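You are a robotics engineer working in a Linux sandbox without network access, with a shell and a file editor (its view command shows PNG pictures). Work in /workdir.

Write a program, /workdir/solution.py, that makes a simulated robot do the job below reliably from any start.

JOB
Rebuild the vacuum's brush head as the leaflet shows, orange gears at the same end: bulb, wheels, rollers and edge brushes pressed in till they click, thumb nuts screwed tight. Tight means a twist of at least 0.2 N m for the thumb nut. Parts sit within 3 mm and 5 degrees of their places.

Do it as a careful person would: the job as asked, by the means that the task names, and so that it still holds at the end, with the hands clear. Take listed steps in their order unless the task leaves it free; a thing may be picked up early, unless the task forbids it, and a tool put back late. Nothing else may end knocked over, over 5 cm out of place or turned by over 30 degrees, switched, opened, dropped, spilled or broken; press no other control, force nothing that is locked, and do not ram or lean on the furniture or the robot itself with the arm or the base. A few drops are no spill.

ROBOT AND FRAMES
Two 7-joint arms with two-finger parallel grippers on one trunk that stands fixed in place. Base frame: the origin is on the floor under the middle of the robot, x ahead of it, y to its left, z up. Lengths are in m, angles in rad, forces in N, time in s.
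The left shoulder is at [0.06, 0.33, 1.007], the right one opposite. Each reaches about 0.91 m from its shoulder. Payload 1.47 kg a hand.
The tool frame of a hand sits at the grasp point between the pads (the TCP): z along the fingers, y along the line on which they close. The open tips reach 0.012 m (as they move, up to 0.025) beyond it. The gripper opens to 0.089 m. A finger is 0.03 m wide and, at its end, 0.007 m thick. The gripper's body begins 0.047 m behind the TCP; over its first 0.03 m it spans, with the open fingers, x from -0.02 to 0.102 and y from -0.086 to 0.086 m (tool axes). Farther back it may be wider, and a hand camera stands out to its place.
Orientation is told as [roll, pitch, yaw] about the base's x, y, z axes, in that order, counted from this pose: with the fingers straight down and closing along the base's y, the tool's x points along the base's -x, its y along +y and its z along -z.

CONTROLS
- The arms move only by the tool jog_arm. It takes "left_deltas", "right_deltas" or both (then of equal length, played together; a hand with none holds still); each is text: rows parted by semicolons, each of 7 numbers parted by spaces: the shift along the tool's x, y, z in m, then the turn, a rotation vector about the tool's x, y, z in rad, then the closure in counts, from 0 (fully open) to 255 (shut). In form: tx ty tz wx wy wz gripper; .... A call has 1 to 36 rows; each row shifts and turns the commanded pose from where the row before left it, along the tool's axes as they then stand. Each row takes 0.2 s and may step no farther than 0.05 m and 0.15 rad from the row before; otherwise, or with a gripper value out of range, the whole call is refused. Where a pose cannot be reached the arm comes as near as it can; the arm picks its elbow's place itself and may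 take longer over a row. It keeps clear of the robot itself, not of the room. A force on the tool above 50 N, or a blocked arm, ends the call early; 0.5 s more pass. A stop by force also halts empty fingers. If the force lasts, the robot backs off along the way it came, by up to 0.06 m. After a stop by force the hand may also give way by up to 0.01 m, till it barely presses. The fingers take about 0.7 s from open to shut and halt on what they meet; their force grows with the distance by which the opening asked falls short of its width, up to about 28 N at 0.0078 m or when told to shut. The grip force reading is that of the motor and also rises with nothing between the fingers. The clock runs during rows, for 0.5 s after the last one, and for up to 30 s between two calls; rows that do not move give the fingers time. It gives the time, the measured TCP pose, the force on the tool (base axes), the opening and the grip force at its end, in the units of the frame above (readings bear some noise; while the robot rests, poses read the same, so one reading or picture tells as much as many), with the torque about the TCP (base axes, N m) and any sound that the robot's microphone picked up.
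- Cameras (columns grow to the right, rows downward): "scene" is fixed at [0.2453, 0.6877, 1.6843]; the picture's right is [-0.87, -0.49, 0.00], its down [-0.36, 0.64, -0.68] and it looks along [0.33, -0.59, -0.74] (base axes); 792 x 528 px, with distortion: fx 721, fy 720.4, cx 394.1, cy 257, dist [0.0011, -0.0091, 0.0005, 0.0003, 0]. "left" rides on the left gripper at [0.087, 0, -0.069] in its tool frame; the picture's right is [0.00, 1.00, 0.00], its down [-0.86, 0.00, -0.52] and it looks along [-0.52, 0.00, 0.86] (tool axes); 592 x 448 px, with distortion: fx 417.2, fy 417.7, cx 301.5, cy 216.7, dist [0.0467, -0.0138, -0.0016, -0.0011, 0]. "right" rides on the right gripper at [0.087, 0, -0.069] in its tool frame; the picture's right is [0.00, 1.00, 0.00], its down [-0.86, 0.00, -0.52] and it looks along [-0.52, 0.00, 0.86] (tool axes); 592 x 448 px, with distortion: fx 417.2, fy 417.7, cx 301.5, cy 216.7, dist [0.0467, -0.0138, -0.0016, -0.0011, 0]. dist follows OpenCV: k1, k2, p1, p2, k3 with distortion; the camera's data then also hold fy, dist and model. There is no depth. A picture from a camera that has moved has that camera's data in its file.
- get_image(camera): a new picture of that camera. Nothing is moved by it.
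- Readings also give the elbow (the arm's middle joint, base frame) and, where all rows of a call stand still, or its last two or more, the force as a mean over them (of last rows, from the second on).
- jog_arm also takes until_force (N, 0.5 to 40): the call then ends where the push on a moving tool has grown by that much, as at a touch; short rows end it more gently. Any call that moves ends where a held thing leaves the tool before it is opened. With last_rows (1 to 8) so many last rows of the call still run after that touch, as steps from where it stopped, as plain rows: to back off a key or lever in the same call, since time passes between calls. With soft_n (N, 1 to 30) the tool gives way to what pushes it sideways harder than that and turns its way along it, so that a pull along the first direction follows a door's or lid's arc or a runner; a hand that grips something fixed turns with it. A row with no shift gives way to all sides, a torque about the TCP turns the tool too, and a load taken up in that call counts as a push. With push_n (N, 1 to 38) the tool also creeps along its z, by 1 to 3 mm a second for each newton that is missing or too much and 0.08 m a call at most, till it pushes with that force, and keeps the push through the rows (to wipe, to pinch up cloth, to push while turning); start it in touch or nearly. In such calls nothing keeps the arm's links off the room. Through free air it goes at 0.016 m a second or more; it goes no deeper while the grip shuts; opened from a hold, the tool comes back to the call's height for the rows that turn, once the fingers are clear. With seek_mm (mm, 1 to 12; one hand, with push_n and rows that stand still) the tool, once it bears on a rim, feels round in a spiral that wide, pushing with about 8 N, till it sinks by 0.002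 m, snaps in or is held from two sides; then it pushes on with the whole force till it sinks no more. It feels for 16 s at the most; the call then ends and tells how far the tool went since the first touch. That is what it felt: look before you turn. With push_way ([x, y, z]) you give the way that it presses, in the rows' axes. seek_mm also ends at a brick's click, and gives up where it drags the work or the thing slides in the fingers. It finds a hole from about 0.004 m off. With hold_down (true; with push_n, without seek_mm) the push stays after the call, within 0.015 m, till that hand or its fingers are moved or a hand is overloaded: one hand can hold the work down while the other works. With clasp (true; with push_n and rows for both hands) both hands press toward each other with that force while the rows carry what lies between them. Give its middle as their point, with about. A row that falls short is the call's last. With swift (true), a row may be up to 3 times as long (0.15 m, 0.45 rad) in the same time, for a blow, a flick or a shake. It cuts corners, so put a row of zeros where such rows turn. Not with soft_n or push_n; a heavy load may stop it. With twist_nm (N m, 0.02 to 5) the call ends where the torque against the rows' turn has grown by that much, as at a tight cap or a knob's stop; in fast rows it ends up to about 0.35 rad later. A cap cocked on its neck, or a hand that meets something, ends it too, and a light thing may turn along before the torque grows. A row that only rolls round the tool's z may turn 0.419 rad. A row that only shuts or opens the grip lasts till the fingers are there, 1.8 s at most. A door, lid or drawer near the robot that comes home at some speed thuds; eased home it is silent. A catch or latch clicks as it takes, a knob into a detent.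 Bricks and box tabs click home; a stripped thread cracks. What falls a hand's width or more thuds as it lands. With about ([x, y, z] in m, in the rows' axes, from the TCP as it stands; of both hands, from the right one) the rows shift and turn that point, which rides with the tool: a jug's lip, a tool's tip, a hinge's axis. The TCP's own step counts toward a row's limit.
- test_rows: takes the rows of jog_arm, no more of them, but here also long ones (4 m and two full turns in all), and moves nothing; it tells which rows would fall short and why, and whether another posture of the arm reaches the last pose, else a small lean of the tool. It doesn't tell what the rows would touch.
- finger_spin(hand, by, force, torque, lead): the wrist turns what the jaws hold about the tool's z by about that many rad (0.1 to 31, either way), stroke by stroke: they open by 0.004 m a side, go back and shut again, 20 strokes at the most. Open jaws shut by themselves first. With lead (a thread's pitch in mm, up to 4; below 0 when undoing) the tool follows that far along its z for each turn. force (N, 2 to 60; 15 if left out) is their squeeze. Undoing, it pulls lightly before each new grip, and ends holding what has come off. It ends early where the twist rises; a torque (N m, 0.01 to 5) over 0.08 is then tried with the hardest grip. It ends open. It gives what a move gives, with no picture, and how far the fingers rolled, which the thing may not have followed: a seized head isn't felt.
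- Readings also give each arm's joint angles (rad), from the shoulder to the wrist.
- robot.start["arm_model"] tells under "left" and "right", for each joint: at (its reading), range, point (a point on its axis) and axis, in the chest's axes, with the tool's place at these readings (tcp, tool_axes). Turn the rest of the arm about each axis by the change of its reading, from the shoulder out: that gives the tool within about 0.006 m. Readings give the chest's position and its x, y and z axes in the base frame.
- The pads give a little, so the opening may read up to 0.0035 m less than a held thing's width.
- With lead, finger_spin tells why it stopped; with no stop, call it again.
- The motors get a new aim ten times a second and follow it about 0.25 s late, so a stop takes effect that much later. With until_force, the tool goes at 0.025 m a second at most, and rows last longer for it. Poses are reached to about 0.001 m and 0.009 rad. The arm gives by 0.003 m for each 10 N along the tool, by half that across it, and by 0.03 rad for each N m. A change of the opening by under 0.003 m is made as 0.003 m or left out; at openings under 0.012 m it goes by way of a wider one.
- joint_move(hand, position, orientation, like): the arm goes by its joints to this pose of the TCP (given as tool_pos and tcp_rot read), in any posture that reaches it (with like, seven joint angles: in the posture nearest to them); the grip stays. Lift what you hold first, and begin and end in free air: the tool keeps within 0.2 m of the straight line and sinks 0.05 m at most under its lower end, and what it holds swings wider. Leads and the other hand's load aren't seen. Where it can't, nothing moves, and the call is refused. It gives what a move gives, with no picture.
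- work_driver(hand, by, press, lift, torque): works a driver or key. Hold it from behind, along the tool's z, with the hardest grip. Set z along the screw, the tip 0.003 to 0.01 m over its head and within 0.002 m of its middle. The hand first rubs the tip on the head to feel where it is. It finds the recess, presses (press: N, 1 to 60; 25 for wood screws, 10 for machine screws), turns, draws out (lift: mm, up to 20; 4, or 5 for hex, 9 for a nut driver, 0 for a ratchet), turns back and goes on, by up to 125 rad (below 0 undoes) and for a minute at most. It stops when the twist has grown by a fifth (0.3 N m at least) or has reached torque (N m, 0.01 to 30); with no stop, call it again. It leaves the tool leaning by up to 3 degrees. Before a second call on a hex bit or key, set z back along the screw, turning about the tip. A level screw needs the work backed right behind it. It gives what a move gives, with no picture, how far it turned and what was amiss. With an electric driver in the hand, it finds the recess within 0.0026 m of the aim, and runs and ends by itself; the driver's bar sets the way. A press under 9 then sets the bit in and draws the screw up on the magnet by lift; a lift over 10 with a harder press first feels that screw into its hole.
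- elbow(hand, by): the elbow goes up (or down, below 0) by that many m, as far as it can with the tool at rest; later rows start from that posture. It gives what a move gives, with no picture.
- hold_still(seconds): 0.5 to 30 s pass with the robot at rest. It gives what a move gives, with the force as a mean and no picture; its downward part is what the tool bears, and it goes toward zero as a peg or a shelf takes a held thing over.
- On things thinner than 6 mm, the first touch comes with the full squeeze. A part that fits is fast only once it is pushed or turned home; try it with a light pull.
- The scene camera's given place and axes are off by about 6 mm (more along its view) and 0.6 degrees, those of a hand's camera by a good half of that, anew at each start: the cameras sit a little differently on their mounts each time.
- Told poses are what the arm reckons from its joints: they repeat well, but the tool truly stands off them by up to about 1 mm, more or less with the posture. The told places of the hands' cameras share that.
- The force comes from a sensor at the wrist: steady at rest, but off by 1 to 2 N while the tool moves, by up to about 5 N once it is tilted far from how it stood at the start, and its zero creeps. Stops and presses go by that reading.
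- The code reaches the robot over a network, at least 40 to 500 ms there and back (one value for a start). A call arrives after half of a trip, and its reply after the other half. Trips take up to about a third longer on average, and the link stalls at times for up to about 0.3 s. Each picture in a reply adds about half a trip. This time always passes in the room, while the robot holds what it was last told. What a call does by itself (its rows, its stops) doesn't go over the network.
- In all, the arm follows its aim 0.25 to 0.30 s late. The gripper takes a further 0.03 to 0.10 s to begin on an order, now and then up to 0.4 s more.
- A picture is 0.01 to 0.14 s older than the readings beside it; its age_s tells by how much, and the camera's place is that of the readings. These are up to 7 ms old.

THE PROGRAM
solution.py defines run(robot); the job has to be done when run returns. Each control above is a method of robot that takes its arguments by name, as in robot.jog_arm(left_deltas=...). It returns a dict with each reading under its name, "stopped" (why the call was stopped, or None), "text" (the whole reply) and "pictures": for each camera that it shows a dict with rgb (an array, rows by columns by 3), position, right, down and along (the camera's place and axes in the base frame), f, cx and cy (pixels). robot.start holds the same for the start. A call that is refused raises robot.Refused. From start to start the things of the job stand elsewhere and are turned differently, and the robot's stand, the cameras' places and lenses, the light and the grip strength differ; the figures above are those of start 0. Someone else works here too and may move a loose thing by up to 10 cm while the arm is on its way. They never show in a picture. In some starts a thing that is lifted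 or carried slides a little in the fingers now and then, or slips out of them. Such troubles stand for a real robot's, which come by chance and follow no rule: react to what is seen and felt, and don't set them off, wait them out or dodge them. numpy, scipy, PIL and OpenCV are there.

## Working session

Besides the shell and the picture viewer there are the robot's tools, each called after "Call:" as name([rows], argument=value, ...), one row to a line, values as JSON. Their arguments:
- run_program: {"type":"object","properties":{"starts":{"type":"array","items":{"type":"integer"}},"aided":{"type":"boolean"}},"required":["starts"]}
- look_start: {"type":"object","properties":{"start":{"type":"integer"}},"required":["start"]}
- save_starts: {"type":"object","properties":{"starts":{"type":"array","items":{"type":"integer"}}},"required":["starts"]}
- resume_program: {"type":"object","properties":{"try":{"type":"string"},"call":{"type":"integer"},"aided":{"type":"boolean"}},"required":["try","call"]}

Start 0 reads:
t: 0.0
left_tool_pos: [0.476, 0.6362, 1.0364]
left_tcp_rot: [0.0, 0.0, 0.0]
left_wrist_force: [0.0, 0.0, 0.0]
left_ft_torque: [0.0, 0.0, 0.0]
left_gripper_width: 0.0888
left_finger_force: 0.0
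left_joint angles: [-0.417, 0.131, -0.234, 1.688, 0.031, 1.326, 2.484]
left_elbow: [0.1362, 0.3771, 1.291]
right_tool_pos: [0.4323, -0.2835, 1.0413]
right_tcp_rot: [0.0, 0.0, -0.002]
right_wrist_force: [0.0, 0.0, 0.0]
right_ft_torque: [0.0, 0.0, 0.0]
right_gripper_width: 0.0888
right_finger_force: 0.0
right_joint angles: [1.506, -0.834, -0.965, 2.129, -0.654, 1.573, -2.405]
right_elbow: [0.0899, -0.5298, 1.226]
chest position: [0.0001, 0.0, 1.007]
chest axes: [[1.0, -0.0004, 0.0], [0.0004, 1.0, 0.0], [0.0, 0.0, 1.0]]
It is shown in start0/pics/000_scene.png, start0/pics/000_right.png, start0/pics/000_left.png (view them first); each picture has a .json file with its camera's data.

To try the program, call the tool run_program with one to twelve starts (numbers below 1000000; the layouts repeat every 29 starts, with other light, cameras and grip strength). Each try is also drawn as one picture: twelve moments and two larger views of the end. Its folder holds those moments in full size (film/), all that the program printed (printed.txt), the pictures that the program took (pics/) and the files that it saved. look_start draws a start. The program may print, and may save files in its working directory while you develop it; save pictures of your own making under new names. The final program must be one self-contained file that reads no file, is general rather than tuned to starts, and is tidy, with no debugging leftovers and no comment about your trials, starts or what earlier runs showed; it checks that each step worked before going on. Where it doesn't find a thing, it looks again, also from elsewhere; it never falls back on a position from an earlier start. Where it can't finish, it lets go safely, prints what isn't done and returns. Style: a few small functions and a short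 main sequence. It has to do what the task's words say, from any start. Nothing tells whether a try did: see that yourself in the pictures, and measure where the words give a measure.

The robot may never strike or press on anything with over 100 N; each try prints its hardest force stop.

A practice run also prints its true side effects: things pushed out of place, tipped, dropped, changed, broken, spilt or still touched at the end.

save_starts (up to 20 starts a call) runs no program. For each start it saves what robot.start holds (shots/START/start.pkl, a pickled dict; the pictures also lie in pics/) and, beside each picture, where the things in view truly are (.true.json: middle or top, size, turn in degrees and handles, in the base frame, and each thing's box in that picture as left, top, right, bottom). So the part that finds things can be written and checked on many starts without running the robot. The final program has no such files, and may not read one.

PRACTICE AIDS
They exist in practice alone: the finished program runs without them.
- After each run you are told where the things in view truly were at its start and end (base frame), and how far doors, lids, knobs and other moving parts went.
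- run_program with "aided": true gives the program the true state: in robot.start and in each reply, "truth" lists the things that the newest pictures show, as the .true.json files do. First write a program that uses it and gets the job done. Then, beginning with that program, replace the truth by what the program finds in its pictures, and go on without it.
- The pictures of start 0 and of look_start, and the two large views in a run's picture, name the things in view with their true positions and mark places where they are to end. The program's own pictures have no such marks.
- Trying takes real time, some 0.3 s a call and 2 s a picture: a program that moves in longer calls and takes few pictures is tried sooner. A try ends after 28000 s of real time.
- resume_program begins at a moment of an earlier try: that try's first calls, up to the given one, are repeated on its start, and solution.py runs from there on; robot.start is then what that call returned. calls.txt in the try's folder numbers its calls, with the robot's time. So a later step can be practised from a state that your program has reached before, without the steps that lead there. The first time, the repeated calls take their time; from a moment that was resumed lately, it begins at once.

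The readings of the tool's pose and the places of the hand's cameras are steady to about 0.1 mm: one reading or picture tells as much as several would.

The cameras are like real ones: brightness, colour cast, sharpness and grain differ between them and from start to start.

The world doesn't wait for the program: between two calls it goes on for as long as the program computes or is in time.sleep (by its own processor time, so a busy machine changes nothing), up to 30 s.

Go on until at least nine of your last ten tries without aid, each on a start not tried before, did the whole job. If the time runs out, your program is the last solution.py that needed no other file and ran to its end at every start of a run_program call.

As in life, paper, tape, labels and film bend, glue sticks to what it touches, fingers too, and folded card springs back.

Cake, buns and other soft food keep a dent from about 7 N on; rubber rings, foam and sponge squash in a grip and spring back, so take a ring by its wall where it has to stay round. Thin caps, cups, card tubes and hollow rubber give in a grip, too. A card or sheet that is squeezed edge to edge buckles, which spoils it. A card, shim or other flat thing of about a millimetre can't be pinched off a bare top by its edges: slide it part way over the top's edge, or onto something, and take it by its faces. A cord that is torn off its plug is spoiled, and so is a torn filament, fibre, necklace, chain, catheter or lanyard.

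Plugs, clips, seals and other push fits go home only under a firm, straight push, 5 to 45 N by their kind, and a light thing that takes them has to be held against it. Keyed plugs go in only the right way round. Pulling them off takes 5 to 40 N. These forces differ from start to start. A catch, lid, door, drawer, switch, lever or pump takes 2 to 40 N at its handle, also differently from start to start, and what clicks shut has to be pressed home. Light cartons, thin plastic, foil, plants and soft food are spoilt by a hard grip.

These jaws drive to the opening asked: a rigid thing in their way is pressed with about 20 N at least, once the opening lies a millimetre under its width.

```bash
cd /workdir; ls -laR . | head -50; cat start0/pics/*.json; nproc; free -g; python3 -c "import cv2, scipy, numpy; print(cv2.__version__, scipy.__version__, numpy.__version__)"; pip list 2>/dev/null
```

```text
.:
total 16
drwxr-xr-x  4 agent agent 4096 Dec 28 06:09 .
drwxr-xr-x 22 root  root  4096 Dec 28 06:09 ..
drwxr-xr-x  2 agent agent 4096 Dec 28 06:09 pics
drwxr-xr-x  3 agent agent 4096 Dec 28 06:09 start0

./pics:
total 8
drwxr-xr-x 2 agent agent 4096 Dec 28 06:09 .
drwxr-xr-x 4 agent agent 4096 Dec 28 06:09 ..

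./start0:
total 12
drwxr-xr-x 3 agent agent 4096 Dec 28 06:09 .
drwxr-xr-x 4 agent agent 4096 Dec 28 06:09 ..
drwxr-xr-x 2 agent agent 4096 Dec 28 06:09 pics

./start0/pics:
total 1220
drwxr-xr-x 2 agent agent   4096 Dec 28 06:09 .
drwxr-xr-x 3 agent agent   4096 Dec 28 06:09 ..
-rw-r--r-- 1 agent agent    275 Jan  1  1970 000_left.json
-rw-r--r-- 1 agent agent 275123 Jan  1  1970 000_left.png
-rw-r--r-- 1 agent agent    276 Jan  1  1970 000_right.json
-rw-r--r-- 1 agent agent 368001 Jan  1  1970 000_right.png
-rw-r--r-- 1 agent agent    277 Jan  1  1970 000_scene.json
-rw-r--r-- 1 agent agent 580385 Jan  1  1970 000_scene.png
{"position": [0.3899, 0.6366, 1.1062], "right": [0.0002, 1.0, 0.0002], "down": [0.8556, -0.0003, 0.5177], "along": [0.5177, 0.0001, -0.8556], "f": 417.2, "cx": 301.5, "cy": 216.7, "fy": 417.7, "dist": [0.0467, -0.0138, -0.0016, -0.0011, 0], "model": "radial", "age_s": 0.027}{"position": [0.3459, -0.2827, 1.1097], "right": [0.0003, 1.0, 0.0011], "down": [0.8555, -0.0008, 0.5178], "along": [0.5178, 0.0008, -0.8555], "f": 417.2, "cx": 301.5, "cy": 216.7, "fy": 417.7, "dist": [0.0467, -0.0138, -0.0016, -0.0011, 0], "model": "radial", "age_s": 0.033}{"position": [0.2453, 0.6877, 1.6843], "right": [-0.8725, -0.4886, 0.0], "down": [-0.3592, 0.6415, -0.6778], "along": [0.3312, -0.5914, -0.7352], "f": 721.0, "cx": 394.1, "cy": 257.0, "fy": 720.4, "dist": [0.0011, -0.0091, 0.0005, 0.0003, 0], "model": "radial", "age_s": 0.036}2
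               total        used        free      shared  buff/cache   available
Mem:               3           0           3           0           0           3
Swap:              0           0           0
4.12.0 1.16.1 2.3.5
```

View /workdir/start0/pics/000_scene.png

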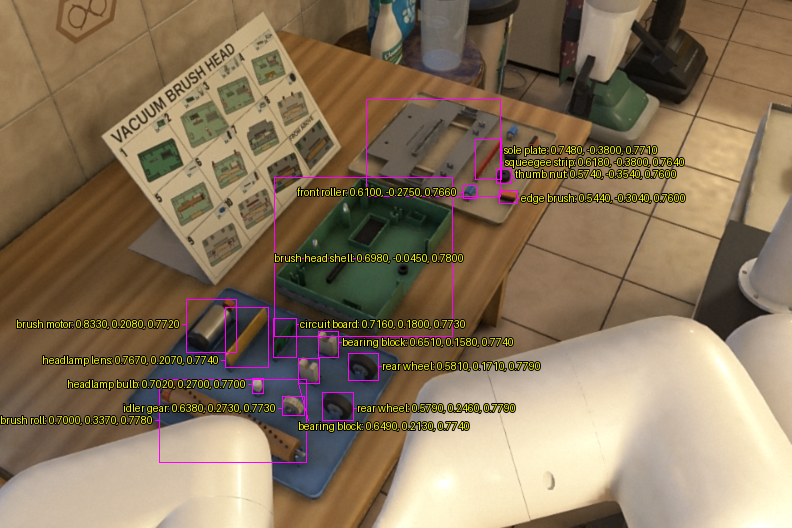

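View /workdir/start0/pics/000_right.png

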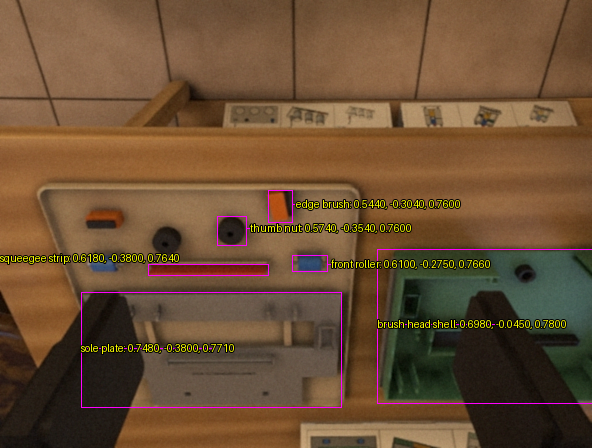

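View /workdir/start0/pics/000_left.png

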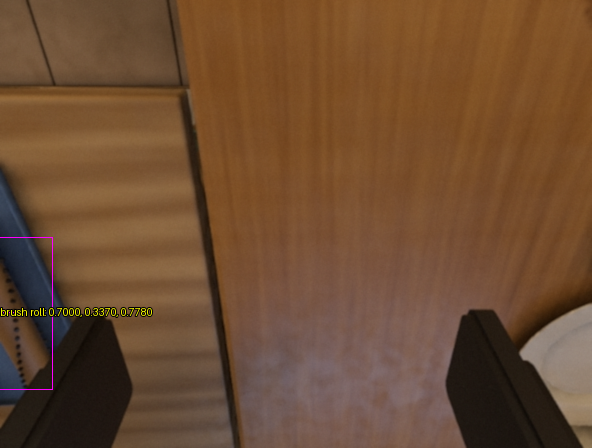

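Call:
save_starts(starts=[0,1,2,3,4,5,6,7,8,9,10,11,12,13,14,15,16,17,18,19])

```text
shots/0: start.pkl, pics/000_scene.true.json, pics/000_right.true.json, pics/000_left.true.json
shots/1: start.pkl, pics/000_scene.true.json, pics/000_right.true.json, pics/000_left.true.json
shots/2: start.pkl, pics/000_scene.true.json, pics/000_right.true.json, pics/000_left.true.json
shots/3: start.pkl, pics/000_scene.true.json, pics/000_right.true.json, pics/000_left.true.json
shots/4: start.pkl, pics/000_scene.true.json, pics/000_right.true.json, pics/000_left.true.json
shots/5: start.pkl, pics/000_scene.true.json, pics/000_right.true.json, pics/000_left.true.json
shots/6: start.pkl, pics/000_scene.true.json, pics/000_right.true.json, pics/000_left.true.json
shots/7: start.pkl, pics/000_scene.true.json, pics/000_right.true.json, pics/000_left.true.json
shots/8: start.pkl, pics/000_scene.true.json, pics/000_right.true.json, pics/000_left.true.json
shots/9: start.pkl, pics/000_scene.true.json, pics/000_right.true.json, pics/000_left.true.json
shots/10: start.pkl, pics/000_scene.true.json, pics/000_right.true.json, pics/000_left.true.json
shots/11: start.pkl, pics/000_scene.true.json, pics/000_right.true.json, pics/000_left.true.json
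shots/12: start.pkl, pics/000_scene.true.json, pics/000_right.true.json, pics/000_left.true.json
shots/13: start.pkl, pics/000_scene.true.json, pics/000_right.true.json, pics/000_left.true.json
shots/14: start.pkl, pics/000_scene.true.json, pics/000_right.true.json, pics/000_left.true.json
shots/15: start.pkl, pics/000_scene.true.json, pics/000_right.true.json, pics/000_left.true.json
shots/16: start.pkl, pics/000_scene.true.json, pics/000_right.true.json, pics/000_left.true.json
shots/17: start.pkl, pics/000_scene.true.json, pics/000_right.true.json, pics/000_left.true.json
shots/18: start.pkl, pics/000_scene.true.json, pics/000_right.true.json, pics/000_left.true.json
shots/19: start.pkl, pics/000_scene.true.json, pics/000_right.true.json, pics/000_left.true.json
```

Call:
look_start(start=1)

```text
t: 0.0
left_tool_pos: [0.4408, 0.2616, 1.0729]
left_tcp_rot: [0.0, 0.0, -0.007]
left_wrist_force: [0.0, 0.0, 0.0]
left_ft_torque: [0.0, 0.0, 0.0]
left_gripper_width: 0.0887
left_finger_force: 0.0
left_joint angles: [1.147, -0.471, -0.764, 2.042, -0.321, 1.457, -2.67]
left_elbow: [0.0533, 0.435, 1.285]
right_tool_pos: [0.4392, -0.1471, 1.0225]
right_tcp_rot: [0.002, -0.002, -0.002]
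right_wrist_force: [0.0, 0.0, 0.0]
right_ft_torque: [0.0, 0.0, 0.0]
right_gripper_width: 0.0887
right_finger_force: 0.1
right_joint angles: [1.454, -0.323, -0.885, 2.08, -0.258, 1.279, -2.47]
right_elbow: [0.093, -0.3961, 1.2951]
chest position: [-0.0, 0.0, 1.0069]
chest axes: [[1.0, -0.0004, 0.0], [0.0004, 1.0, 0.0], [0.0, 0.0, 1.0]]
pictures: runs/002_start1/pics/000_scene.png, runs/002_start1/pics/000_right.png, runs/002_start1/pics/000_left.png
```

Call:
save_starts(starts=[20,21,22,23,24,25,26,27,28,29,30,31])

```text
shots/20: start.pkl, pics/000_scene.true.json, pics/000_right.true.json, pics/000_left.true.json
shots/21: start.pkl, pics/000_scene.true.json, pics/000_right.true.json, pics/000_left.true.json
shots/22: start.pkl, pics/000_scene.true.json, pics/000_right.true.json, pics/000_left.true.json
shots/23: start.pkl, pics/000_scene.true.json, pics/000_right.true.json, pics/000_left.true.json
shots/24: start.pkl, pics/000_scene.true.json, pics/000_right.true.json, pics/000_left.true.json
shots/25: start.pkl, pics/000_scene.true.json, pics/000_right.true.json, pics/000_left.true.json
shots/26: start.pkl, pics/000_scene.true.json, pics/000_right.true.json, pics/000_left.true.json
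shots/27: start.pkl, pics/000_scene.true.json, pics/000_right.true.json, pics/000_left.true.json
shots/28: start.pkl, pics/000_scene.true.json, pics/000_right.true.json, pics/000_left.true.json
shots/29: start.pkl, pics/000_scene.true.json, pics/000_right.true.json, pics/000_left.true.json
shots/30: start.pkl, pics/000_scene.true.json, pics/000_right.true.json, pics/000_left.true.json
shots/31: start.pkl, pics/000_scene.true.json, pics/000_right.true.json, pics/000_left.true.json
```

```bash
cd /workdir; ls -R shots/0; cat shots/0/pics/000_scene.true.json; echo; cat shots/0/pics/000_right.true.json; python3 -c "
import pickle
s=pickle.load(open('shots/0/start.pkl','rb'))
for k,v in s.items():
    if k=='pictures':
        for c,p in v.items(): print(c,{a:(b.shape if a=='rgb' else b) for a,b in p.items()})
    else: print(k,repr(v))
"
```

```text
shots/0:
pics
start.pkl

shots/0/pics:
000_left.json
000_left.png
000_left.true.json
000_right.json
000_right.png
000_right.true.json
000_scene.json
000_scene.png
000_scene.true.json
{"time_s": 0.0, "things": [{"name": "brush head shell", "centre": [0.698, -0.045, 0.78], "size": [0.288, 0.19, 0.06], "yaw": -89.0, "tilt": 0, "foot_top_z": [0.75, 0.809], "box": [274, 177, 452, 336]}, {"name": "brush roll", "centre": [0.7, 0.337, 0.778], "size": [0.247, 0.036, 0.036], "yaw": 2.0, "tilt": 11, "foot_top_z": [0.757, 0.799], "box": [159, 379, 306, 462]}, {"name": "brush motor", "centre": [0.833, 0.208, 0.772], "size": [0.092, 0.036, 0.036], "yaw": -88.0, "tilt": 11, "foot_top_z": [0.75, 0.793], "box": [186, 299, 236, 352]}, {"name": "idler gear", "centre": [0.638, 0.273, 0.773], "size": [0.024, 0.03, 0.03], "yaw": -88.0, "tilt": 11, "foot_top_z": [0.755, 0.791], "box": [282, 396, 304, 415]}, {"name": "circuit board", "centre": [0.716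, 0.18, 0.773], "size": [0.06, 0.006, 0.038], "yaw": -88.0, "tilt": 0, "foot_top_z": [0.754, 0.792], "box": [273, 318, 296, 357]}, {"name": "headlamp lens", "centre": [0.767, 0.207, 0.774], "size": [0.103, 0.003, 0.04], "yaw": -88.0, "tilt": 0, "foot_top_z": [0.754, 0.794], "box": [225, 307, 268, 367]}, {"name": "sole plate", "centre": [0.748, -0.38, 0.771], "size": [0.28, 0.19, 0.018], "yaw": -90.0, "tilt": 0, "foot_top_z": [0.762, 0.779], "box": [366, 99, 500, 196]}, {"name": "squeegee strip", "centre": [0.618, -0.38, 0.764], "size": [0.12, 0.004, 0.021], "yaw": -90.0, "tilt": 0, "foot_top_z": [0.754, 0.775], "box": [475, 139, 501, 179]}, {"name": "bearing block", "centre": [0.649, 0.213, 0.774], "size": [0.012, 0.026, 0.04], "yaw": -88.0, "tilt": 0, "foot_top_z": [0.754, 0.794], "box": [298, 358, 319, 383]}, {"name": "bearing block", "centre": [0.651, 0.158, 0.774], "size": [0.012, 0.026, 0.04], "yaw": -88.0, "tilt": 0, "foot_top_z": [0.754, 0.794], "box": [318, 331, 338, 357]}, {"name": "headlamp bulb", "centre": [0.702, 0.27, 0.77], "size": [0.014, 0.014, 0.032], "yaw": -88.0, "tilt": 0, "foot_top_z": [0.754, 0.786], "box": [252, 378, 263, 393]}, {"name": "rear wheel", "centre": [0.579, 0.246, 0.779], "size": [0.026, 0.046, 0.046], "yaw": -88.0, "tilt": 11, "foot_top_z": [0.752, 0.806], "box": [322, 392, 353, 420]}, {"name": "front roller", "centre": [0.61, -0.275, 0.766], "size": [0.036, 0.017, 0.017], "yaw": -90.0, "tilt": 11, "foot_top_z": [0.756, 0.776], "box": [463, 185, 476, 198]}, {"name": "edge brush", "centre": [0.544, -0.304, 0.76], "size": [0.012, 0.03, 0.019], "yaw": 98.0, "tilt": 90, "foot_top_z": [0.754, 0.766], "box": [499, 190, 517, 203]}, {"name": "thumb nut", "centre": [0.574, -0.354, 0.76], "size": [0.026, 0.025, 0.013], "yaw": -24.0, "tilt": 0, "foot_top_z":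 [0.754, 0.767], "box": [496, 169, 511, 183]}, {"name": "rear wheel", "centre": [0.581, 0.171, 0.779], "size": [0.026, 0.046, 0.046], "yaw": -88.0, "tilt": 11, "foot_top_z": [0.752, 0.806], "box": [348, 353, 378, 380]}]}
{"time_s": 0.0, "things": [{"name": "brush head shell", "centre": [0.698, -0.045, 0.78], "size": [0.288, 0.19, 0.06], "yaw": -89.0, "tilt": 0, "foot_top_z": [0.75, 0.809], "box": [377, 249, 611, 403]}, {"name": "brush roll", "centre": [0.7, 0.337, 0.778], "size": [0.247, 0.036, 0.036], "yaw": 2.0, "tilt": 11, "foot_top_z": [0.757, 0.799]}, {"name": "brush motor", "centre": [0.833, 0.208, 0.772], "size": [0.092, 0.036, 0.036], "yaw": -88.0, "tilt": 11, "foot_top_z": [0.75, 0.793]}, {"name": "idler gear", "centre": [0.638, 0.273, 0.773], "size": [0.024, 0.03, 0.03], "yaw": -88.0, "tilt": 11, "foot_top_z": [0.755, 0.791]}, {"name": "circuit board", "centre": [0.716, 0.18, 0.773], "size": [0.06, 0.006, 0.038], "yaw": -88.0, "tilt": 0, "foot_top_z": [0.754, 0.792]}, {"name": "headlamp lens", "centre": [0.767, 0.207, 0.774], "size": [0.103, 0.003, 0.04], "yaw": -88.0, "tilt": 0, "foot_top_z": [0.754, 0.794]}, {"name": "sole plate", "centre": [0.748, -0.38, 0.771], "size": [0.28, 0.19, 0.018], "yaw": -90.0, "tilt": 0, "foot_top_z": [0.762, 0.779], "box": [81, 292, 341, 407]}, {"name": "squeegee strip", "centre": [0.618, -0.38, 0.764], "size": [0.12, 0.004, 0.021], "yaw": -90.0, "tilt": 0, "foot_top_z": [0.754, 0.775], "box": [148, 264, 268, 275]}, {"name": "bearing block", "centre": [0.649, 0.213, 0.774], "size": [0.012, 0.026, 0.04], "yaw": -88.0, "tilt": 0, "foot_top_z": [0.754, 0.794]}, {"name": "bearing block", "centre": [0.651, 0.158, 0.774], "size": [0.012, 0.026, 0.04], "yaw": -88.0, "tilt": 0, "foot_top_z": [0.754, 0.794]}, {"name": "headlamp bulb", "centre":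 [0.702, 0.27, 0.77], "size": [0.014, 0.014, 0.032], "yaw": -88.0, "tilt": 0, "foot_top_z": [0.754, 0.786]}, {"name": "rear wheel", "centre": [0.579, 0.246, 0.779], "size": [0.026, 0.046, 0.046], "yaw": -88.0, "tilt": 11, "foot_top_z": [0.752, 0.806]}, {"name": "front roller", "centre": [0.61, -0.275, 0.766], "size": [0.036, 0.017, 0.017], "yaw": -90.0, "tilt": 11, "foot_top_z": [0.756, 0.776], "box": [292, 255, 327, 271]}, {"name": "edge brush", "centre": [0.544, -0.304, 0.76], "size": [0.012, 0.03, 0.019], "yaw": 98.0, "tilt": 90, "foot_top_z": [0.754, 0.766], "box": [268, 190, 292, 222]}, {"name": "thumb nut", "centre": [0.574, -0.354, 0.76], "size": [0.026, 0.025, 0.013], "yaw": -24.0, "tilt": 0, "foot_top_z": [0.754, 0.767], "box": [217, 216, 246, 245]}, {"name": "rear wheel", "centre": [0.581, 0.171, 0.779], "size": [0.026, 0.046, 0.046], "yaw": -88.0, "tilt": 11, "foot_top_z": [0.752, 0.806]}]}stopped None
text 't: 0.0\nleft_tool_pos: [0.476, 0.6362, 1.0364]\nleft_tcp_rot: [0.0, 0.0, 0.0]\nleft_wrist_force: [0.0, 0.0, 0.0]\nleft_ft_torque: [0.0, 0.0, 0.0]\nleft_gripper_width: 0.0888\nleft_finger_force: 0.0\nleft_joint angles: [-0.417, 0.131, -0.234, 1.688, 0.031, 1.326, 2.484]\nleft_elbow: [0.1362, 0.3771, 1.291]\nright_tool_pos: [0.4323, -0.2835, 1.0413]\nright_tcp_rot: [0.0, 0.0, -0.002]\nright_wrist_force: [0.0, 0.0, 0.0]\nright_ft_torque: [0.0, 0.0, 0.0]\nright_gripper_width: 0.0888\nright_finger_force: 0.0\nright_joint angles: [1.506, -0.834, -0.965, 2.129, -0.654, 1.573, -2.405]\nright_elbow: [0.0899, -0.5298, 1.226]\nchest position: [0.0001, 0.0, 1.007]\nchest axes: [[1.0, -0.0004, 0.0], [0.0004, 1.0, 0.0], [0.0, 0.0, 1.0]]'
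t 0.0
left_tool_pos [0.476, 0.6362, 1.0364]
left_tcp_rot [0.0, 0.0, 0.0]
left_wrist_force [0.0, 0.0, 0.0]
left_ft_torque [0.0, 0.0, 0.0]
left_gripper_width 0.0888
left_finger_force 0.0
left_joint angles [-0.417, 0.131, -0.234, 1.688, 0.031, 1.326, 2.484]
left_elbow [0.1362, 0.3771, 1.291]
right_tool_pos [0.4323, -0.2835, 1.0413]
right_tcp_rot [0.0, 0.0, -0.002]
right_wrist_force [0.0, 0.0, 0.0]
right_ft_torque [0.0, 0.0, 0.0]
right_gripper_width 0.0888
right_finger_force 0.0
right_joint angles [1.506, -0.834, -0.965, 2.129, -0.654, 1.573, -2.405]
right_elbow [0.0899, -0.5298, 1.226]
chest position [0.0001, 0.0, 1.007]
chest axes [[1.0, -0.0004, 0.0], [0.0004, 1.0, 0.0], [0.0, 0.0, 1.0]]
scene {'position': array([0.2453, 0.6877, 1.6843]), 'right': array([-0.8725, -0.4886,  0.    ]), 'down': array([-0.3592,  0.6415, -0.6778]), 'along': array([ 0.3312, -0.5914, -0.7352]), 'f': 721.0, 'cx': 394.1, 'cy': 257.0, 'fy': 720.4, 'dist': array([ 0.0011, -0.0091,  0.0005,  0.0003,  0.    ]), 'model': 'radial', 'age_s': 0.036, 'rgb': (528, 792, 3)}
right {'position': array([ 0.3459, -0.2827,  1.1097]), 'right': array([3.0e-04, 1.0e+00, 1.1e-03]), 'down': array([ 8.555e-01, -8.000e-04,  5.178e-01]), 'along': array([ 5.178e-01,  8.000e-04, -8.555e-01]), 'f': 417.2, 'cx': 301.5, 'cy': 216.7, 'fy': 417.7, 'dist': array([ 0.0467, -0.0138, -0.0016, -0.0011,  0.    ]), 'model': 'radial', 'age_s': 0.033, 'rgb': (448, 592, 3)}
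left {'position': array([0.3899, 0.6366, 1.1062]), 'right': array([2.e-04, 1.e+00, 2.e-04]), 'down': array([ 8.556e-01, -3.000e-04,  5.177e-01]), 'along': array([ 5.177e-01,  1.000e-04, -8.556e-01]), 'f': 417.2, 'cx': 301.5, 'cy': 216.7, 'fy': 417.7, 'dist': array([ 0.0467, -0.0138, -0.0016, -0.0011,  0.    ]), 'model': 'radial', 'age_s': 0.027, 'rgb': (448, 592, 3)}
arm_model {'left': {'at': [-0.41801, 0.13003, -0.23405, 1.68861, 0.03142, 1.3261, 2.48343], 'range': [[-3.05433, 3.05433], [-2.02458, 2.05949], [-3.05433, 3.05433], [-0.05236, 3.15905], [-3.05433, 3.05433], [-1.65806, 3.10669], [-3.05433, 3.05433]], 'point': [[0.06, 0.33, 0.0], [0.06, 0.33, 0.0], [0.0947, 0.3454, 0.2905], [0.1361, 0.3771, 0.2839], [0.4154, 0.5898, 0.2762], [0.4154, 0.5898, 0.2762], [0.4756, 0.6362, 0.1793]], 'axis': [[0.0, 0.0, -1.0], [-0.4059, 0.9139, 0.0], [-0.1185, -0.0526, -0.9916], [-0.605, 0.7957, 0.0301], [-0.768, -0.5931, 0.2418], [-0.6113, 0.7914, -0.0004], [-0.0007, 0.0, 1.0]], 'slides': [False, False, False, False, False, False, False], 'tcp': [0.4757, 0.6363, 0.0295], 'tool_axes': [[-1.0, 0.0005, -0.0007], [0.0005, 1.0, 0.0], [0.0007, 0.0, -1.0]]}, 'right': {'at': [1.50692, -0.83514, -0.96464, 2.13017, -0.6552, 1.57184, -2.40471], 'range': [[-3.05433, 3.05433], [-2.02458, 2.05949], [-3.05433, 3.05433], [-0.05236, 3.15905], [-3.05433, 3.05433], [-1.65806, 3.10669], [-3.05433, 3.05433]], 'point': [[0.06, -0.33, 0.0], [0.06, -0.33, 0.0], [0.0461, -0.5468, 0.1966], [0.0905, -0.5295, 0.2188], [0.3759, -0.3346, 0.2809], [0.3759, -0.3346, 0.2809], [0.4323, -0.2835, 0.184]], 'axis': [[0.0, 0.0, 1.0], [-0.998, 0.0639, 0.0], [-0.0474, -0.7399, 0.6711], [-0.5333, 0.5868, 0.6093], [0.741, 0.6715, 0.0019], [-0.6715, 0.741, 0.0001], [0.0006, 0.0006, -1.0]], 'slides': [False, False, False, False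, False, False, False], 'tcp': [0.4324, -0.2834, 0.0342], 'tool_axes': [[-1.0, 0.0007, -0.0006], [0.0007, 1.0, 0.0006], [0.0006, 0.0006, -1.0]]}}
```

View /workdir/runs/002_start1/pics/000_scene.png

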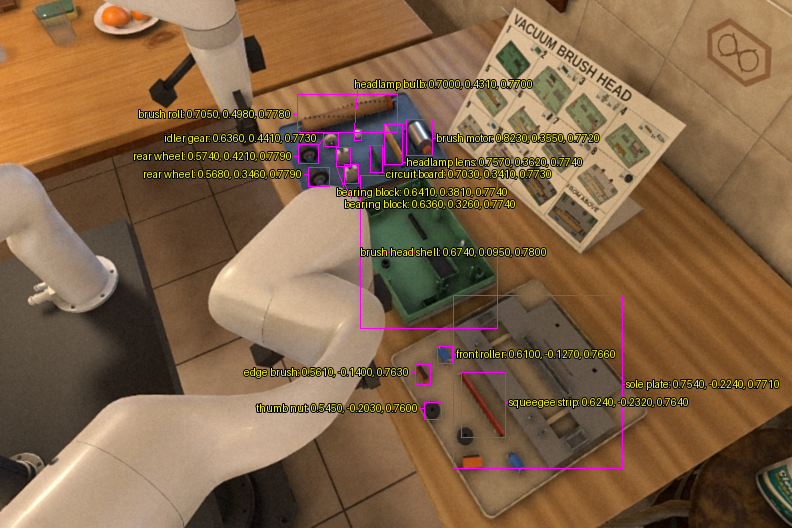

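```bash
cd /workdir; mkdir -p dev view; cat > dev/lay.py <<'E'
import json,pickle,numpy as np,glob
for s in range(32):
    T={}
    for c in ['scene','left','right']:
        for t in json.load(open(f'shots/{s}/pics/000_{c}.true.json'))['things']:
            T[(t['name'],tuple(t['centre']))]=t
    st=pickle.load(open(f'shots/{s}/start.pkl','rb'))
    sh=[t for t in T.values() if t['name']=='brush head shell'][0]
    print(s,len(T),'shell',sh['centre'],sh['yaw'],sh['size'],'L',st['left_tool_pos'],'R',st['right_tool_pos'],'cam',st['pictures']['scene']['position'],st['chest position'])
for s in range(6):
    T={}
    for c in ['scene','left','right']:
        for t in json.load(open(f'shots/{s}/pics/000_{c}.true.json'))['things']:
            T[(t['name'],tuple(t['centre']))]=t
    print(s)
    for k,t in sorted(T.items()): print('  ',t['name'],t['centre'],t['size'],t['yaw'],t['tilt'],t['foot_top_z'])
E
python3 dev/lay.py
python3 -c "
from PIL import Image
for k in range(2):
    W=Image.new('RGB',(4*528,4*352))
    for i in range(16):
        W.paste(Image.open(f'shots/{i+16*k}/pics/000_scene.png').resize((528,352)),((i%4)*528,(i//4)*352))
    W.save(f'view/scenes{k}.png')
"
```

```text
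0 16 shell [0.698, -0.045, 0.78] -89.0 [0.288, 0.19, 0.06] L [0.476, 0.6362, 1.0364] R [0.4323, -0.2835, 1.0413] cam [0.2453 0.6877 1.6843] [0.0001, 0.0, 1.007]
1 16 shell [0.674, 0.095, 0.78] -90.0 [0.288, 0.19, 0.06] L [0.4408, 0.2616, 1.0729] R [0.4392, -0.1471, 1.0225] cam [ 0.3636 -0.4288  1.6758] [-0.0, 0.0, 1.0069]
2 16 shell [0.684, 0.01, 0.78] 19.0 [0.288, 0.19, 0.06] L [0.4494, 0.669, 1.0424] R [0.3557, -0.1634, 1.0991] cam [ 0.3338 -0.542   1.7152] [-0.0001, 0.0, 1.0069]
3 16 shell [0.741, 0.117, 0.78] -6.0 [0.288, 0.19, 0.06] L [0.3165, 0.6377, 1.0573] R [0.3824, -0.0834, 1.0774] cam [0.3694 0.8415 1.6707] [-0.0001, -0.0, 1.0069]
4 16 shell [0.677, -0.093, 0.78] -75.0 [0.288, 0.19, 0.06] L [0.3937, 0.5509, 1.1005] R [0.3816, -0.2624, 1.1026] cam [ 0.2963 -0.7691  1.6257] [-0.0001, 0.0, 1.0068]
5 16 shell [0.691, -0.105, 0.78] 15.0 [0.288, 0.19, 0.06] L [0.3948, 0.5504, 1.0749] R [0.3727, -0.2742, 1.1025] cam [ 0.4013 -0.8765  1.5177] [0.0, -0.0001, 1.007]
6 16 shell [0.717, -0.052, 0.78] -85.0 [0.288, 0.19, 0.06] L [0.475, 0.6374, 1.0438] R [0.3864, -0.2541, 1.0872] cam [ 0.4457 -0.8279  1.4743] [-0.0, -0.0, 1.007]
7 16 shell [0.679, 0.099, 0.78] -93.0 [0.288, 0.19, 0.06] L [0.3213, 0.6337, 1.102] R [0.4353, -0.1589, 1.0699] cam [0.0666 0.5033 1.748 ] [-0.0, -0.0001, 1.007]
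8 16 shell [0.676, -0.025, 0.78] 167.0 [0.288, 0.19, 0.06] L [0.3784, 0.5733, 1.0924] R [0.406, -0.2211, 1.0755] cam [0.2545 1.0107 1.8876] [0.0001, 0.0001, 1.007]
9 16 shell [0.671, 0.037, 0.78] 173.0 [0.288, 0.19, 0.06] L [0.3468, 0.61, 1.019] R [0.3722, -0.1212, 1.1001] cam [ 0.3735 -0.7046  1.551 ] [-0.0001, -0.0001, 1.0071]
10 16 shell [0.682, -0.023, 0.78] -10.0 [0.288, 0.19, 0.06] L [0.3781, 0.5736, 1.0913] R [0.4043, -0.2266, 1.1031] cam [0.452  0.8547 1.5909] [0.0001, 0.0, 1.0071]
11 16 shell [0.695, 0.058, 0.78] 93.0 [0.288, 0.19, 0.06] L [0.3412, 0.6151, 1.0641] R [0.4371, -0.1507, 0.9962] cam [ 0.3518 -0.7272  1.5269] [-0.0001, -0.0001, 1.0072]
12 16 shell [0.731, 0.099, 0.78] 1.0 [0.288, 0.19, 0.06] L [0.3221, 0.633, 1.096] R [0.4346, -0.1593, 0.9958] cam [ 0.3217 -0.7105  1.5293] [0.0, 0.0, 1.007]
13 16 shell [0.714, 0.101, 0.78] -82.0 [0.288, 0.19, 0.06] L [0.3203, 0.6345, 1.0225] R [0.38, -0.0926, 1.0662] cam [ 0.2349 -0.6801  1.4603] [-0.0001, -0.0001, 1.007]
14 16 shell [0.704, 0.057, 0.78] -5.0 [0.288, 0.19, 0.06] L [0.3228, 0.6322, 1.0455] R [0.3845, -0.0759, 1.0795] cam [ 0.4961 -0.5984  1.673 ] [-0.0001, -0.0001, 1.007]
15 16 shell [0.616, 0.002, 0.78] -82.0 [0.288, 0.19, 0.06] L [0.4501, 0.6683, 1.0532] R [0.4291, -0.1738, 1.0695] cam [ 0.4142 -0.4924  1.7816] [-0.0, 0.0001, 1.007]
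16 16 shell [0.695, 0.14, 0.78] -169.0 [0.288, 0.19, 0.06] L [0.4581, 0.3318, 1.058] R [0.4576, -0.0731, 1.0197] cam [ 0.2807 -0.6501  1.3959] [-0.0, 0.0001, 1.007]
17 16 shell [0.674, -0.016, 0.78] 159.0 [0.288, 0.19, 0.06] L [0.4545, 0.6634, 1.0747] R [0.4152, -0.2043, 1.0559] cam [ 0.5714 -1.0255  1.7938] [-0.0, 0.0, 1.0071]
18 16 shell [0.683, 0.08, 0.78] 163.0 [0.288, 0.19, 0.06] L [0.3927, 0.2449, 1.0634] R [0.4302, -0.1706, 1.0118] cam [ 0.4042 -0.8249  1.8914] [-0.0, -0.0, 1.007]
19 16 shell [0.695, 0.012, 0.78] -88.0 [0.288, 0.19, 0.06] L [0.4455, 0.6732, 1.0203] R [0.3601, -0.1549, 1.0857] cam [ 0.2523 -0.8756  1.87  ] [0.0, -0.0001, 1.0067]
20 16 shell [0.669, -0.069, 0.78] -165.0 [0.288, 0.19, 0.06] L [0.4821, 0.627, 1.0007] R [0.4105, -0.2139, 1.0631] cam [0.2057 0.6585 1.6694] [-0.0001, -0.0001, 1.0071]
21 16 shell [0.699, 0.109, 0.78] -85.0 [0.288, 0.19, 0.06] L [0.4016, 0.2296, 1.102] R [0.4518, -0.0999, 1.0305] cam [ 0.1171 -0.5082  1.9696] [-0.0, 0.0, 1.007]
22 16 shell [0.717, 0.038, 0.78] -90.0 [0.288, 0.19, 0.06] L [0.4289, 0.1719, 1.0678] R [0.3745, -0.1126, 1.0886] cam [0.5017 0.783  1.9476] [0.0, -0.0002, 1.0069]
23 16 shell [0.703, 0.011, 0.78] -23.0 [0.288, 0.19, 0.06] L [0.3575, 0.5984, 1.073] R [0.4206, -0.1931, 1.0807] cam [0.4412 0.8619 1.6162] [0.0, -0.0002, 1.007]
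24 16 shell [0.703, -0.079, 0.78] -90.0 [0.288, 0.19, 0.06] L [0.4891, 0.6172, 1.0173] R [0.4645, -0.3158, 0.9932] cam [0.455  0.0749 1.984 ] [-0.0, -0.0001, 1.007]
25 16 shell [0.695, -0.062, 0.78] -167.0 [0.288, 0.19, 0.06] L [0.3833, 0.5667, 1.0881] R [0.4067, -0.2209, 1.0884] cam [ 0.3709 -1.086   1.7818] [-0.0002, -0.0001, 1.0069]
26 16 shell [0.696, 0.02, 0.78] -162.0 [0.288, 0.19, 0.06] L [0.4451, 0.6737, 1.0427] R [0.3551, -0.1646, 1.0914] cam [0.2069 0.6337 1.7403] [-0.0, -0.0, 1.007]
27 16 shell [0.723, -0.099, 0.78] -84.0 [0.288, 0.19, 0.06] L [0.395, 0.5497, 1.0993] R [0.3033, -0.6483, 1.0596] cam [ 0.2228 -0.6484  1.8143] [0.0, 0.0001, 1.007]
28 16 shell [0.714, 0.075, 0.78] 179.0 [0.288, 0.19, 0.06] L [0.3391, 0.6174, 1.0136] R [0.4474, -0.1195, 1.0019] cam [0.2846 0.6895 1.7314] [0.0001, 0.0001, 1.0068]
29 16 shell [0.698, -0.045, 0.78] -89.0 [0.288, 0.19, 0.06] L [0.4755, 0.636, 1.0178] R [0.439, -0.2926, 0.9917] cam [0.2921 0.5846 1.777 ] [-0.0001, 0.0, 1.0069]
30 16 shell [0.674, 0.095, 0.78] -90.0 [0.288, 0.19, 0.06] L [0.4101, 0.2145, 1.0911] R [0.4439, -0.1298, 1.051] cam [ 0.5246 -0.6062  1.5714] [-0.0, 0.0001, 1.007]
31 16 shell [0.684, 0.009, 0.78] 19.0 [0.288, 0.19, 0.06] L [0.45, 0.6689, 1.0428] R [0.3636, -0.1446, 1.0852] cam [ 0.3545 -0.6959  1.5679] [-0.0001, 0.0001, 1.007]
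0
   bearing block [0.649, 0.213, 0.774] [0.012, 0.026, 0.04] -88.0 0 [0.754, 0.794]
   bearing block [0.651, 0.158, 0.774] [0.012, 0.026, 0.04] -88.0 0 [0.754, 0.794]
   brush head shell [0.698, -0.045, 0.78] [0.288, 0.19, 0.06] -89.0 0 [0.75, 0.809]
   brush motor [0.833, 0.208, 0.772] [0.092, 0.036, 0.036] -88.0 11 [0.75, 0.793]
   brush roll [0.7, 0.337, 0.778] [0.247, 0.036, 0.036] 2.0 11 [0.757, 0.799]
   circuit board [0.716, 0.18, 0.773] [0.06, 0.006, 0.038] -88.0 0 [0.754, 0.792]
   edge brush [0.544, -0.304, 0.76] [0.012, 0.03, 0.019] 98.0 90 [0.754, 0.766]
   front roller [0.61, -0.275, 0.766] [0.036, 0.017, 0.017] -90.0 11 [0.756, 0.776]
   headlamp bulb [0.702, 0.27, 0.77] [0.014, 0.014, 0.032] -88.0 0 [0.754, 0.786]
   headlamp lens [0.767, 0.207, 0.774] [0.103, 0.003, 0.04] -88.0 0 [0.754, 0.794]
   idler gear [0.638, 0.273, 0.773] [0.024, 0.03, 0.03] -88.0 11 [0.755, 0.791]
   rear wheel [0.579, 0.246, 0.779] [0.026, 0.046, 0.046] -88.0 11 [0.752, 0.806]
   rear wheel [0.581, 0.171, 0.779] [0.026, 0.046, 0.046] -88.0 11 [0.752, 0.806]
   sole plate [0.748, -0.38, 0.771] [0.28, 0.19, 0.018] -90.0 0 [0.762, 0.779]
   squeegee strip [0.618, -0.38, 0.764] [0.12, 0.004, 0.021] -90.0 0 [0.754, 0.775]
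   thumb nut [0.574, -0.354, 0.76] [0.026, 0.025, 0.013] -24.0 0 [0.754, 0.767]
1
   bearing block [0.636, 0.326, 0.774] [0.012, 0.026, 0.04] -94.0 0 [0.754, 0.794]
   bearing block [0.641, 0.381, 0.774] [0.012, 0.026, 0.04] -94.0 0 [0.754, 0.794]
   brush head shell [0.674, 0.095, 0.78] [0.288, 0.19, 0.06] -90.0 0 [0.75, 0.809]
   brush motor [0.823, 0.355, 0.772] [0.092, 0.036, 0.036] -94.0 11 [0.75, 0.793]
   brush roll [0.705, 0.498, 0.778] [0.247, 0.036, 0.036] -4.0 11 [0.757, 0.799]
   circuit board [0.703, 0.341, 0.773] [0.06, 0.006, 0.038] -94.0 0 [0.754, 0.792]
   edge brush [0.561, -0.14, 0.763] [0.012, 0.03, 0.019] 3.0 0 [0.754, 0.773]
   front roller [0.61, -0.127, 0.766] [0.036, 0.017, 0.017] -87.0 11 [0.756, 0.776]
   headlamp bulb [0.7, 0.431, 0.77] [0.014, 0.014, 0.032] -94.0 0 [0.754, 0.786]
   headlamp lens [0.757, 0.362, 0.774] [0.103, 0.003, 0.04] -94.0 0 [0.754, 0.794]
   idler gear [0.636, 0.441, 0.773] [0.024, 0.03, 0.03] -94.0 11 [0.755, 0.791]
   rear wheel [0.568, 0.346, 0.779] [0.026, 0.046, 0.046] -94.0 11 [0.752, 0.806]
   rear wheel [0.574, 0.421, 0.779] [0.026, 0.046, 0.046] -94.0 11 [0.752, 0.806]
   sole plate [0.754, -0.224, 0.771] [0.28, 0.19, 0.018] -87.0 0 [0.762, 0.779]
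   squeegee strip [0.624, -0.232, 0.764] [0.12, 0.004, 0.021] -87.0 0 [0.754, 0.775]
   thumb nut [0.545, -0.203, 0.76] [0.026, 0.025, 0.013] 50.0 0 [0.754, 0.767]
2
   bearing block [0.653, 0.264, 0.774] [0.012, 0.026, 0.04] -88.0 0 [0.754, 0.794]
   bearing block [0.655, 0.209, 0.774] [0.012, 0.026, 0.04] -88.0 0 [0.754, 0.794]
   brush head shell [0.684, 0.01, 0.78] [0.288, 0.19, 0.06] 19.0 0 [0.75, 0.809]
   brush motor [0.837, 0.26, 0.772] [0.092, 0.036, 0.036] -88.0 11 [0.75, 0.793]
   brush roll [0.703, 0.389, 0.778] [0.247, 0.036, 0.036] 2.0 11 [0.757, 0.799]
   circuit board [0.719, 0.232, 0.773] [0.06, 0.006, 0.038] -88.0 0 [0.754, 0.792]
   edge brush [0.56, -0.235, 0.763] [0.012, 0.03, 0.019] 0.0 0 [0.754, 0.773]
   front roller [0.61, -0.225, 0.766] [0.036, 0.017, 0.017] -90.0 11 [0.756, 0.776]
   headlamp bulb [0.706, 0.321, 0.77] [0.014, 0.014, 0.032] -88.0 0 [0.754, 0.786]
   headlamp lens [0.77, 0.259, 0.774] [0.103, 0.003, 0.04] -88.0 0 [0.754, 0.794]
   idler gear [0.641, 0.324, 0.773] [0.024, 0.03, 0.03] -88.0 11 [0.755, 0.791]
   rear wheel [0.582, 0.296, 0.779] [0.026, 0.046, 0.046] -88.0 11 [0.752, 0.806]
   rear wheel [0.585, 0.221, 0.779] [0.026, 0.046, 0.046] -88.0 11 [0.752, 0.806]
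   sole plate [0.748, -0.33, 0.771] [0.28, 0.19, 0.018] -90.0 0 [0.762, 0.779]
   squeegee strip [0.618, -0.33, 0.764] [0.12, 0.004, 0.021] -90.0 0 [0.754, 0.775]
   thumb nut [0.549, -0.299, 0.76] [0.026, 0.025, 0.013] 22.0 0 [0.754, 0.767]
3
   bearing block [0.696, 0.341, 0.774] [0.012, 0.026, 0.04] -90.0 0 [0.754, 0.794]
   bearing block [0.696, 0.396, 0.774] [0.012, 0.026, 0.04] -90.0 0 [0.754, 0.794]
   brush head shell [0.741, 0.117, 0.78] [0.288, 0.19, 0.06] -6.0 0 [0.75, 0.809]
   brush motor [0.879, 0.385, 0.772] [0.092, 0.036, 0.036] -90.0 11 [0.75, 0.793]
   brush roll [0.75, 0.518, 0.778] [0.247, 0.036, 0.036] 0.0 11 [0.757, 0.799]
   circuit board [0.761, 0.361, 0.773] [0.06, 0.006, 0.038] -90.0 0 [0.754, 0.792]
   edge brush [0.627, -0.135, 0.76] [0.012, 0.03, 0.019] 159.0 90 [0.754, 0.766]
   front roller [0.66, -0.125, 0.766] [0.036, 0.017, 0.017] -90.0 11 [0.756, 0.776]
   headlamp bulb [0.751, 0.451, 0.77] [0.014, 0.014, 0.032] -90.0 0 [0.754, 0.786]
   headlamp lens [0.813, 0.386, 0.774] [0.103, 0.003, 0.04] -90.0 0 [0.754, 0.794]
   idler gear [0.686, 0.456, 0.773] [0.024, 0.03, 0.03] -90.0 11 [0.755, 0.791]
   rear wheel [0.626, 0.355, 0.779] [0.026, 0.046, 0.046] -90.0 11 [0.752, 0.806]
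   rear wheel [0.626, 0.43, 0.779] [0.026, 0.046, 0.046] -90.0 11 [0.752, 0.806]
   sole plate [0.798, -0.23, 0.771] [0.28, 0.19, 0.018] -90.0 0 [0.762, 0.779]
   squeegee strip [0.668, -0.23, 0.764] [0.12, 0.004, 0.021] -90.0 0 [0.754, 0.775]
   thumb nut [0.615, -0.2, 0.76] [0.026, 0.025, 0.013] -90.0 0 [0.754, 0.767]
4
   bearing block [0.697, 0.195, 0.774] [0.012, 0.026, 0.04] -88.0 0 [0.754, 0.794]
   bearing block [0.699, 0.14, 0.774] [0.012, 0.026, 0.04] -88.0 0 [0.754, 0.794]
   brush head shell [0.677, -0.093, 0.78] [0.288, 0.19, 0.06] -75.0 0 [0.75, 0.809]
   brush motor [0.88, 0.191, 0.772] [0.092, 0.036, 0.036] -88.0 11 [0.75, 0.793]
   brush roll [0.747, 0.319, 0.778] [0.247, 0.036, 0.036] 2.0 11 [0.757, 0.799]
   circuit board [0.763, 0.162, 0.773] [0.06, 0.006, 0.038] -88.0 0 [0.754, 0.792]
   edge brush [0.61, -0.335, 0.763] [0.012, 0.03, 0.019] 0.0 0 [0.754, 0.773]
   front roller [0.66, -0.325, 0.766] [0.036, 0.017, 0.017] -90.0 11 [0.756, 0.776]
   headlamp bulb [0.75, 0.252, 0.77] [0.014, 0.014, 0.032] -88.0 0 [0.754, 0.786]
   headlamp lens [0.814, 0.189, 0.774] [0.103, 0.003, 0.04] -88.0 0 [0.754, 0.794]
   idler gear [0.685, 0.255, 0.773] [0.024, 0.03, 0.03] -88.0 11 [0.755, 0.791]
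   rear wheel [0.626, 0.227, 0.779] [0.026, 0.046, 0.046] -88.0 11 [0.752, 0.806]
   rear wheel [0.629, 0.152, 0.779] [0.026, 0.046, 0.046] -88.0 11 [0.752, 0.806]
   sole plate [0.798, -0.43, 0.771] [0.28, 0.19, 0.018] -90.0 0 [0.762, 0.779]
   squeegee strip [0.668, -0.43, 0.764] [0.12, 0.004, 0.021] -90.0 0 [0.754, 0.775]
   thumb nut [0.615, -0.4, 0.76] [0.026, 0.025, 0.013] -90.0 0 [0.754, 0.767]
5
   bearing block [0.644, 0.191, 0.774] [0.012, 0.026, 0.04] -89.0 0 [0.754, 0.794]
   bearing block [0.645, 0.136, 0.774] [0.012, 0.026, 0.04] -89.0 0 [0.754, 0.794]
   brush head shell [0.691, -0.105, 0.78] [0.288, 0.19, 0.06] 15.0 0 [0.75, 0.809]
   brush motor [0.827, 0.183, 0.772] [0.092, 0.036, 0.036] -89.0 11 [0.75, 0.793]
   brush roll [0.697, 0.314, 0.778] [0.247, 0.036, 0.036] 1.0 11 [0.757, 0.799]
   circuit board [0.709, 0.157, 0.773] [0.06, 0.006, 0.038] -89.0 0 [0.754, 0.792]
   edge brush [0.584, -0.331, 0.76] [0.012, 0.03, 0.019] 96.0 90 [0.754, 0.766]
   front roller [0.628, -0.308, 0.766] [0.036, 0.017, 0.017] -94.0 11 [0.756, 0.776]
   headlamp bulb [0.698, 0.247, 0.77] [0.014, 0.014, 0.032] -89.0 0 [0.754, 0.786]
   headlamp lens [0.761, 0.183, 0.774] [0.103, 0.003, 0.04] -89.0 0 [0.754, 0.794]
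   idler gear [0.633, 0.251, 0.773] [0.024, 0.03, 0.03] -89.0 11 [0.755, 0.791]
   rear wheel [0.574, 0.225, 0.779] [0.026, 0.046, 0.046] -89.0 11 [0.752, 0.806]
   rear wheel [0.575, 0.15, 0.779] [0.026, 0.046, 0.046] -89.0 11 [0.752, 0.806]
   sole plate [0.758, -0.422, 0.771] [0.28, 0.19, 0.018] -94.0 0 [0.762, 0.779]
   squeegee strip [0.628, -0.413, 0.764] [0.12, 0.004, 0.021] -94.0 0 [0.754, 0.775]
   thumb nut [0.577, -0.38, 0.76] [0.026, 0.025, 0.013] -94.0 0 [0.754, 0.767]
```

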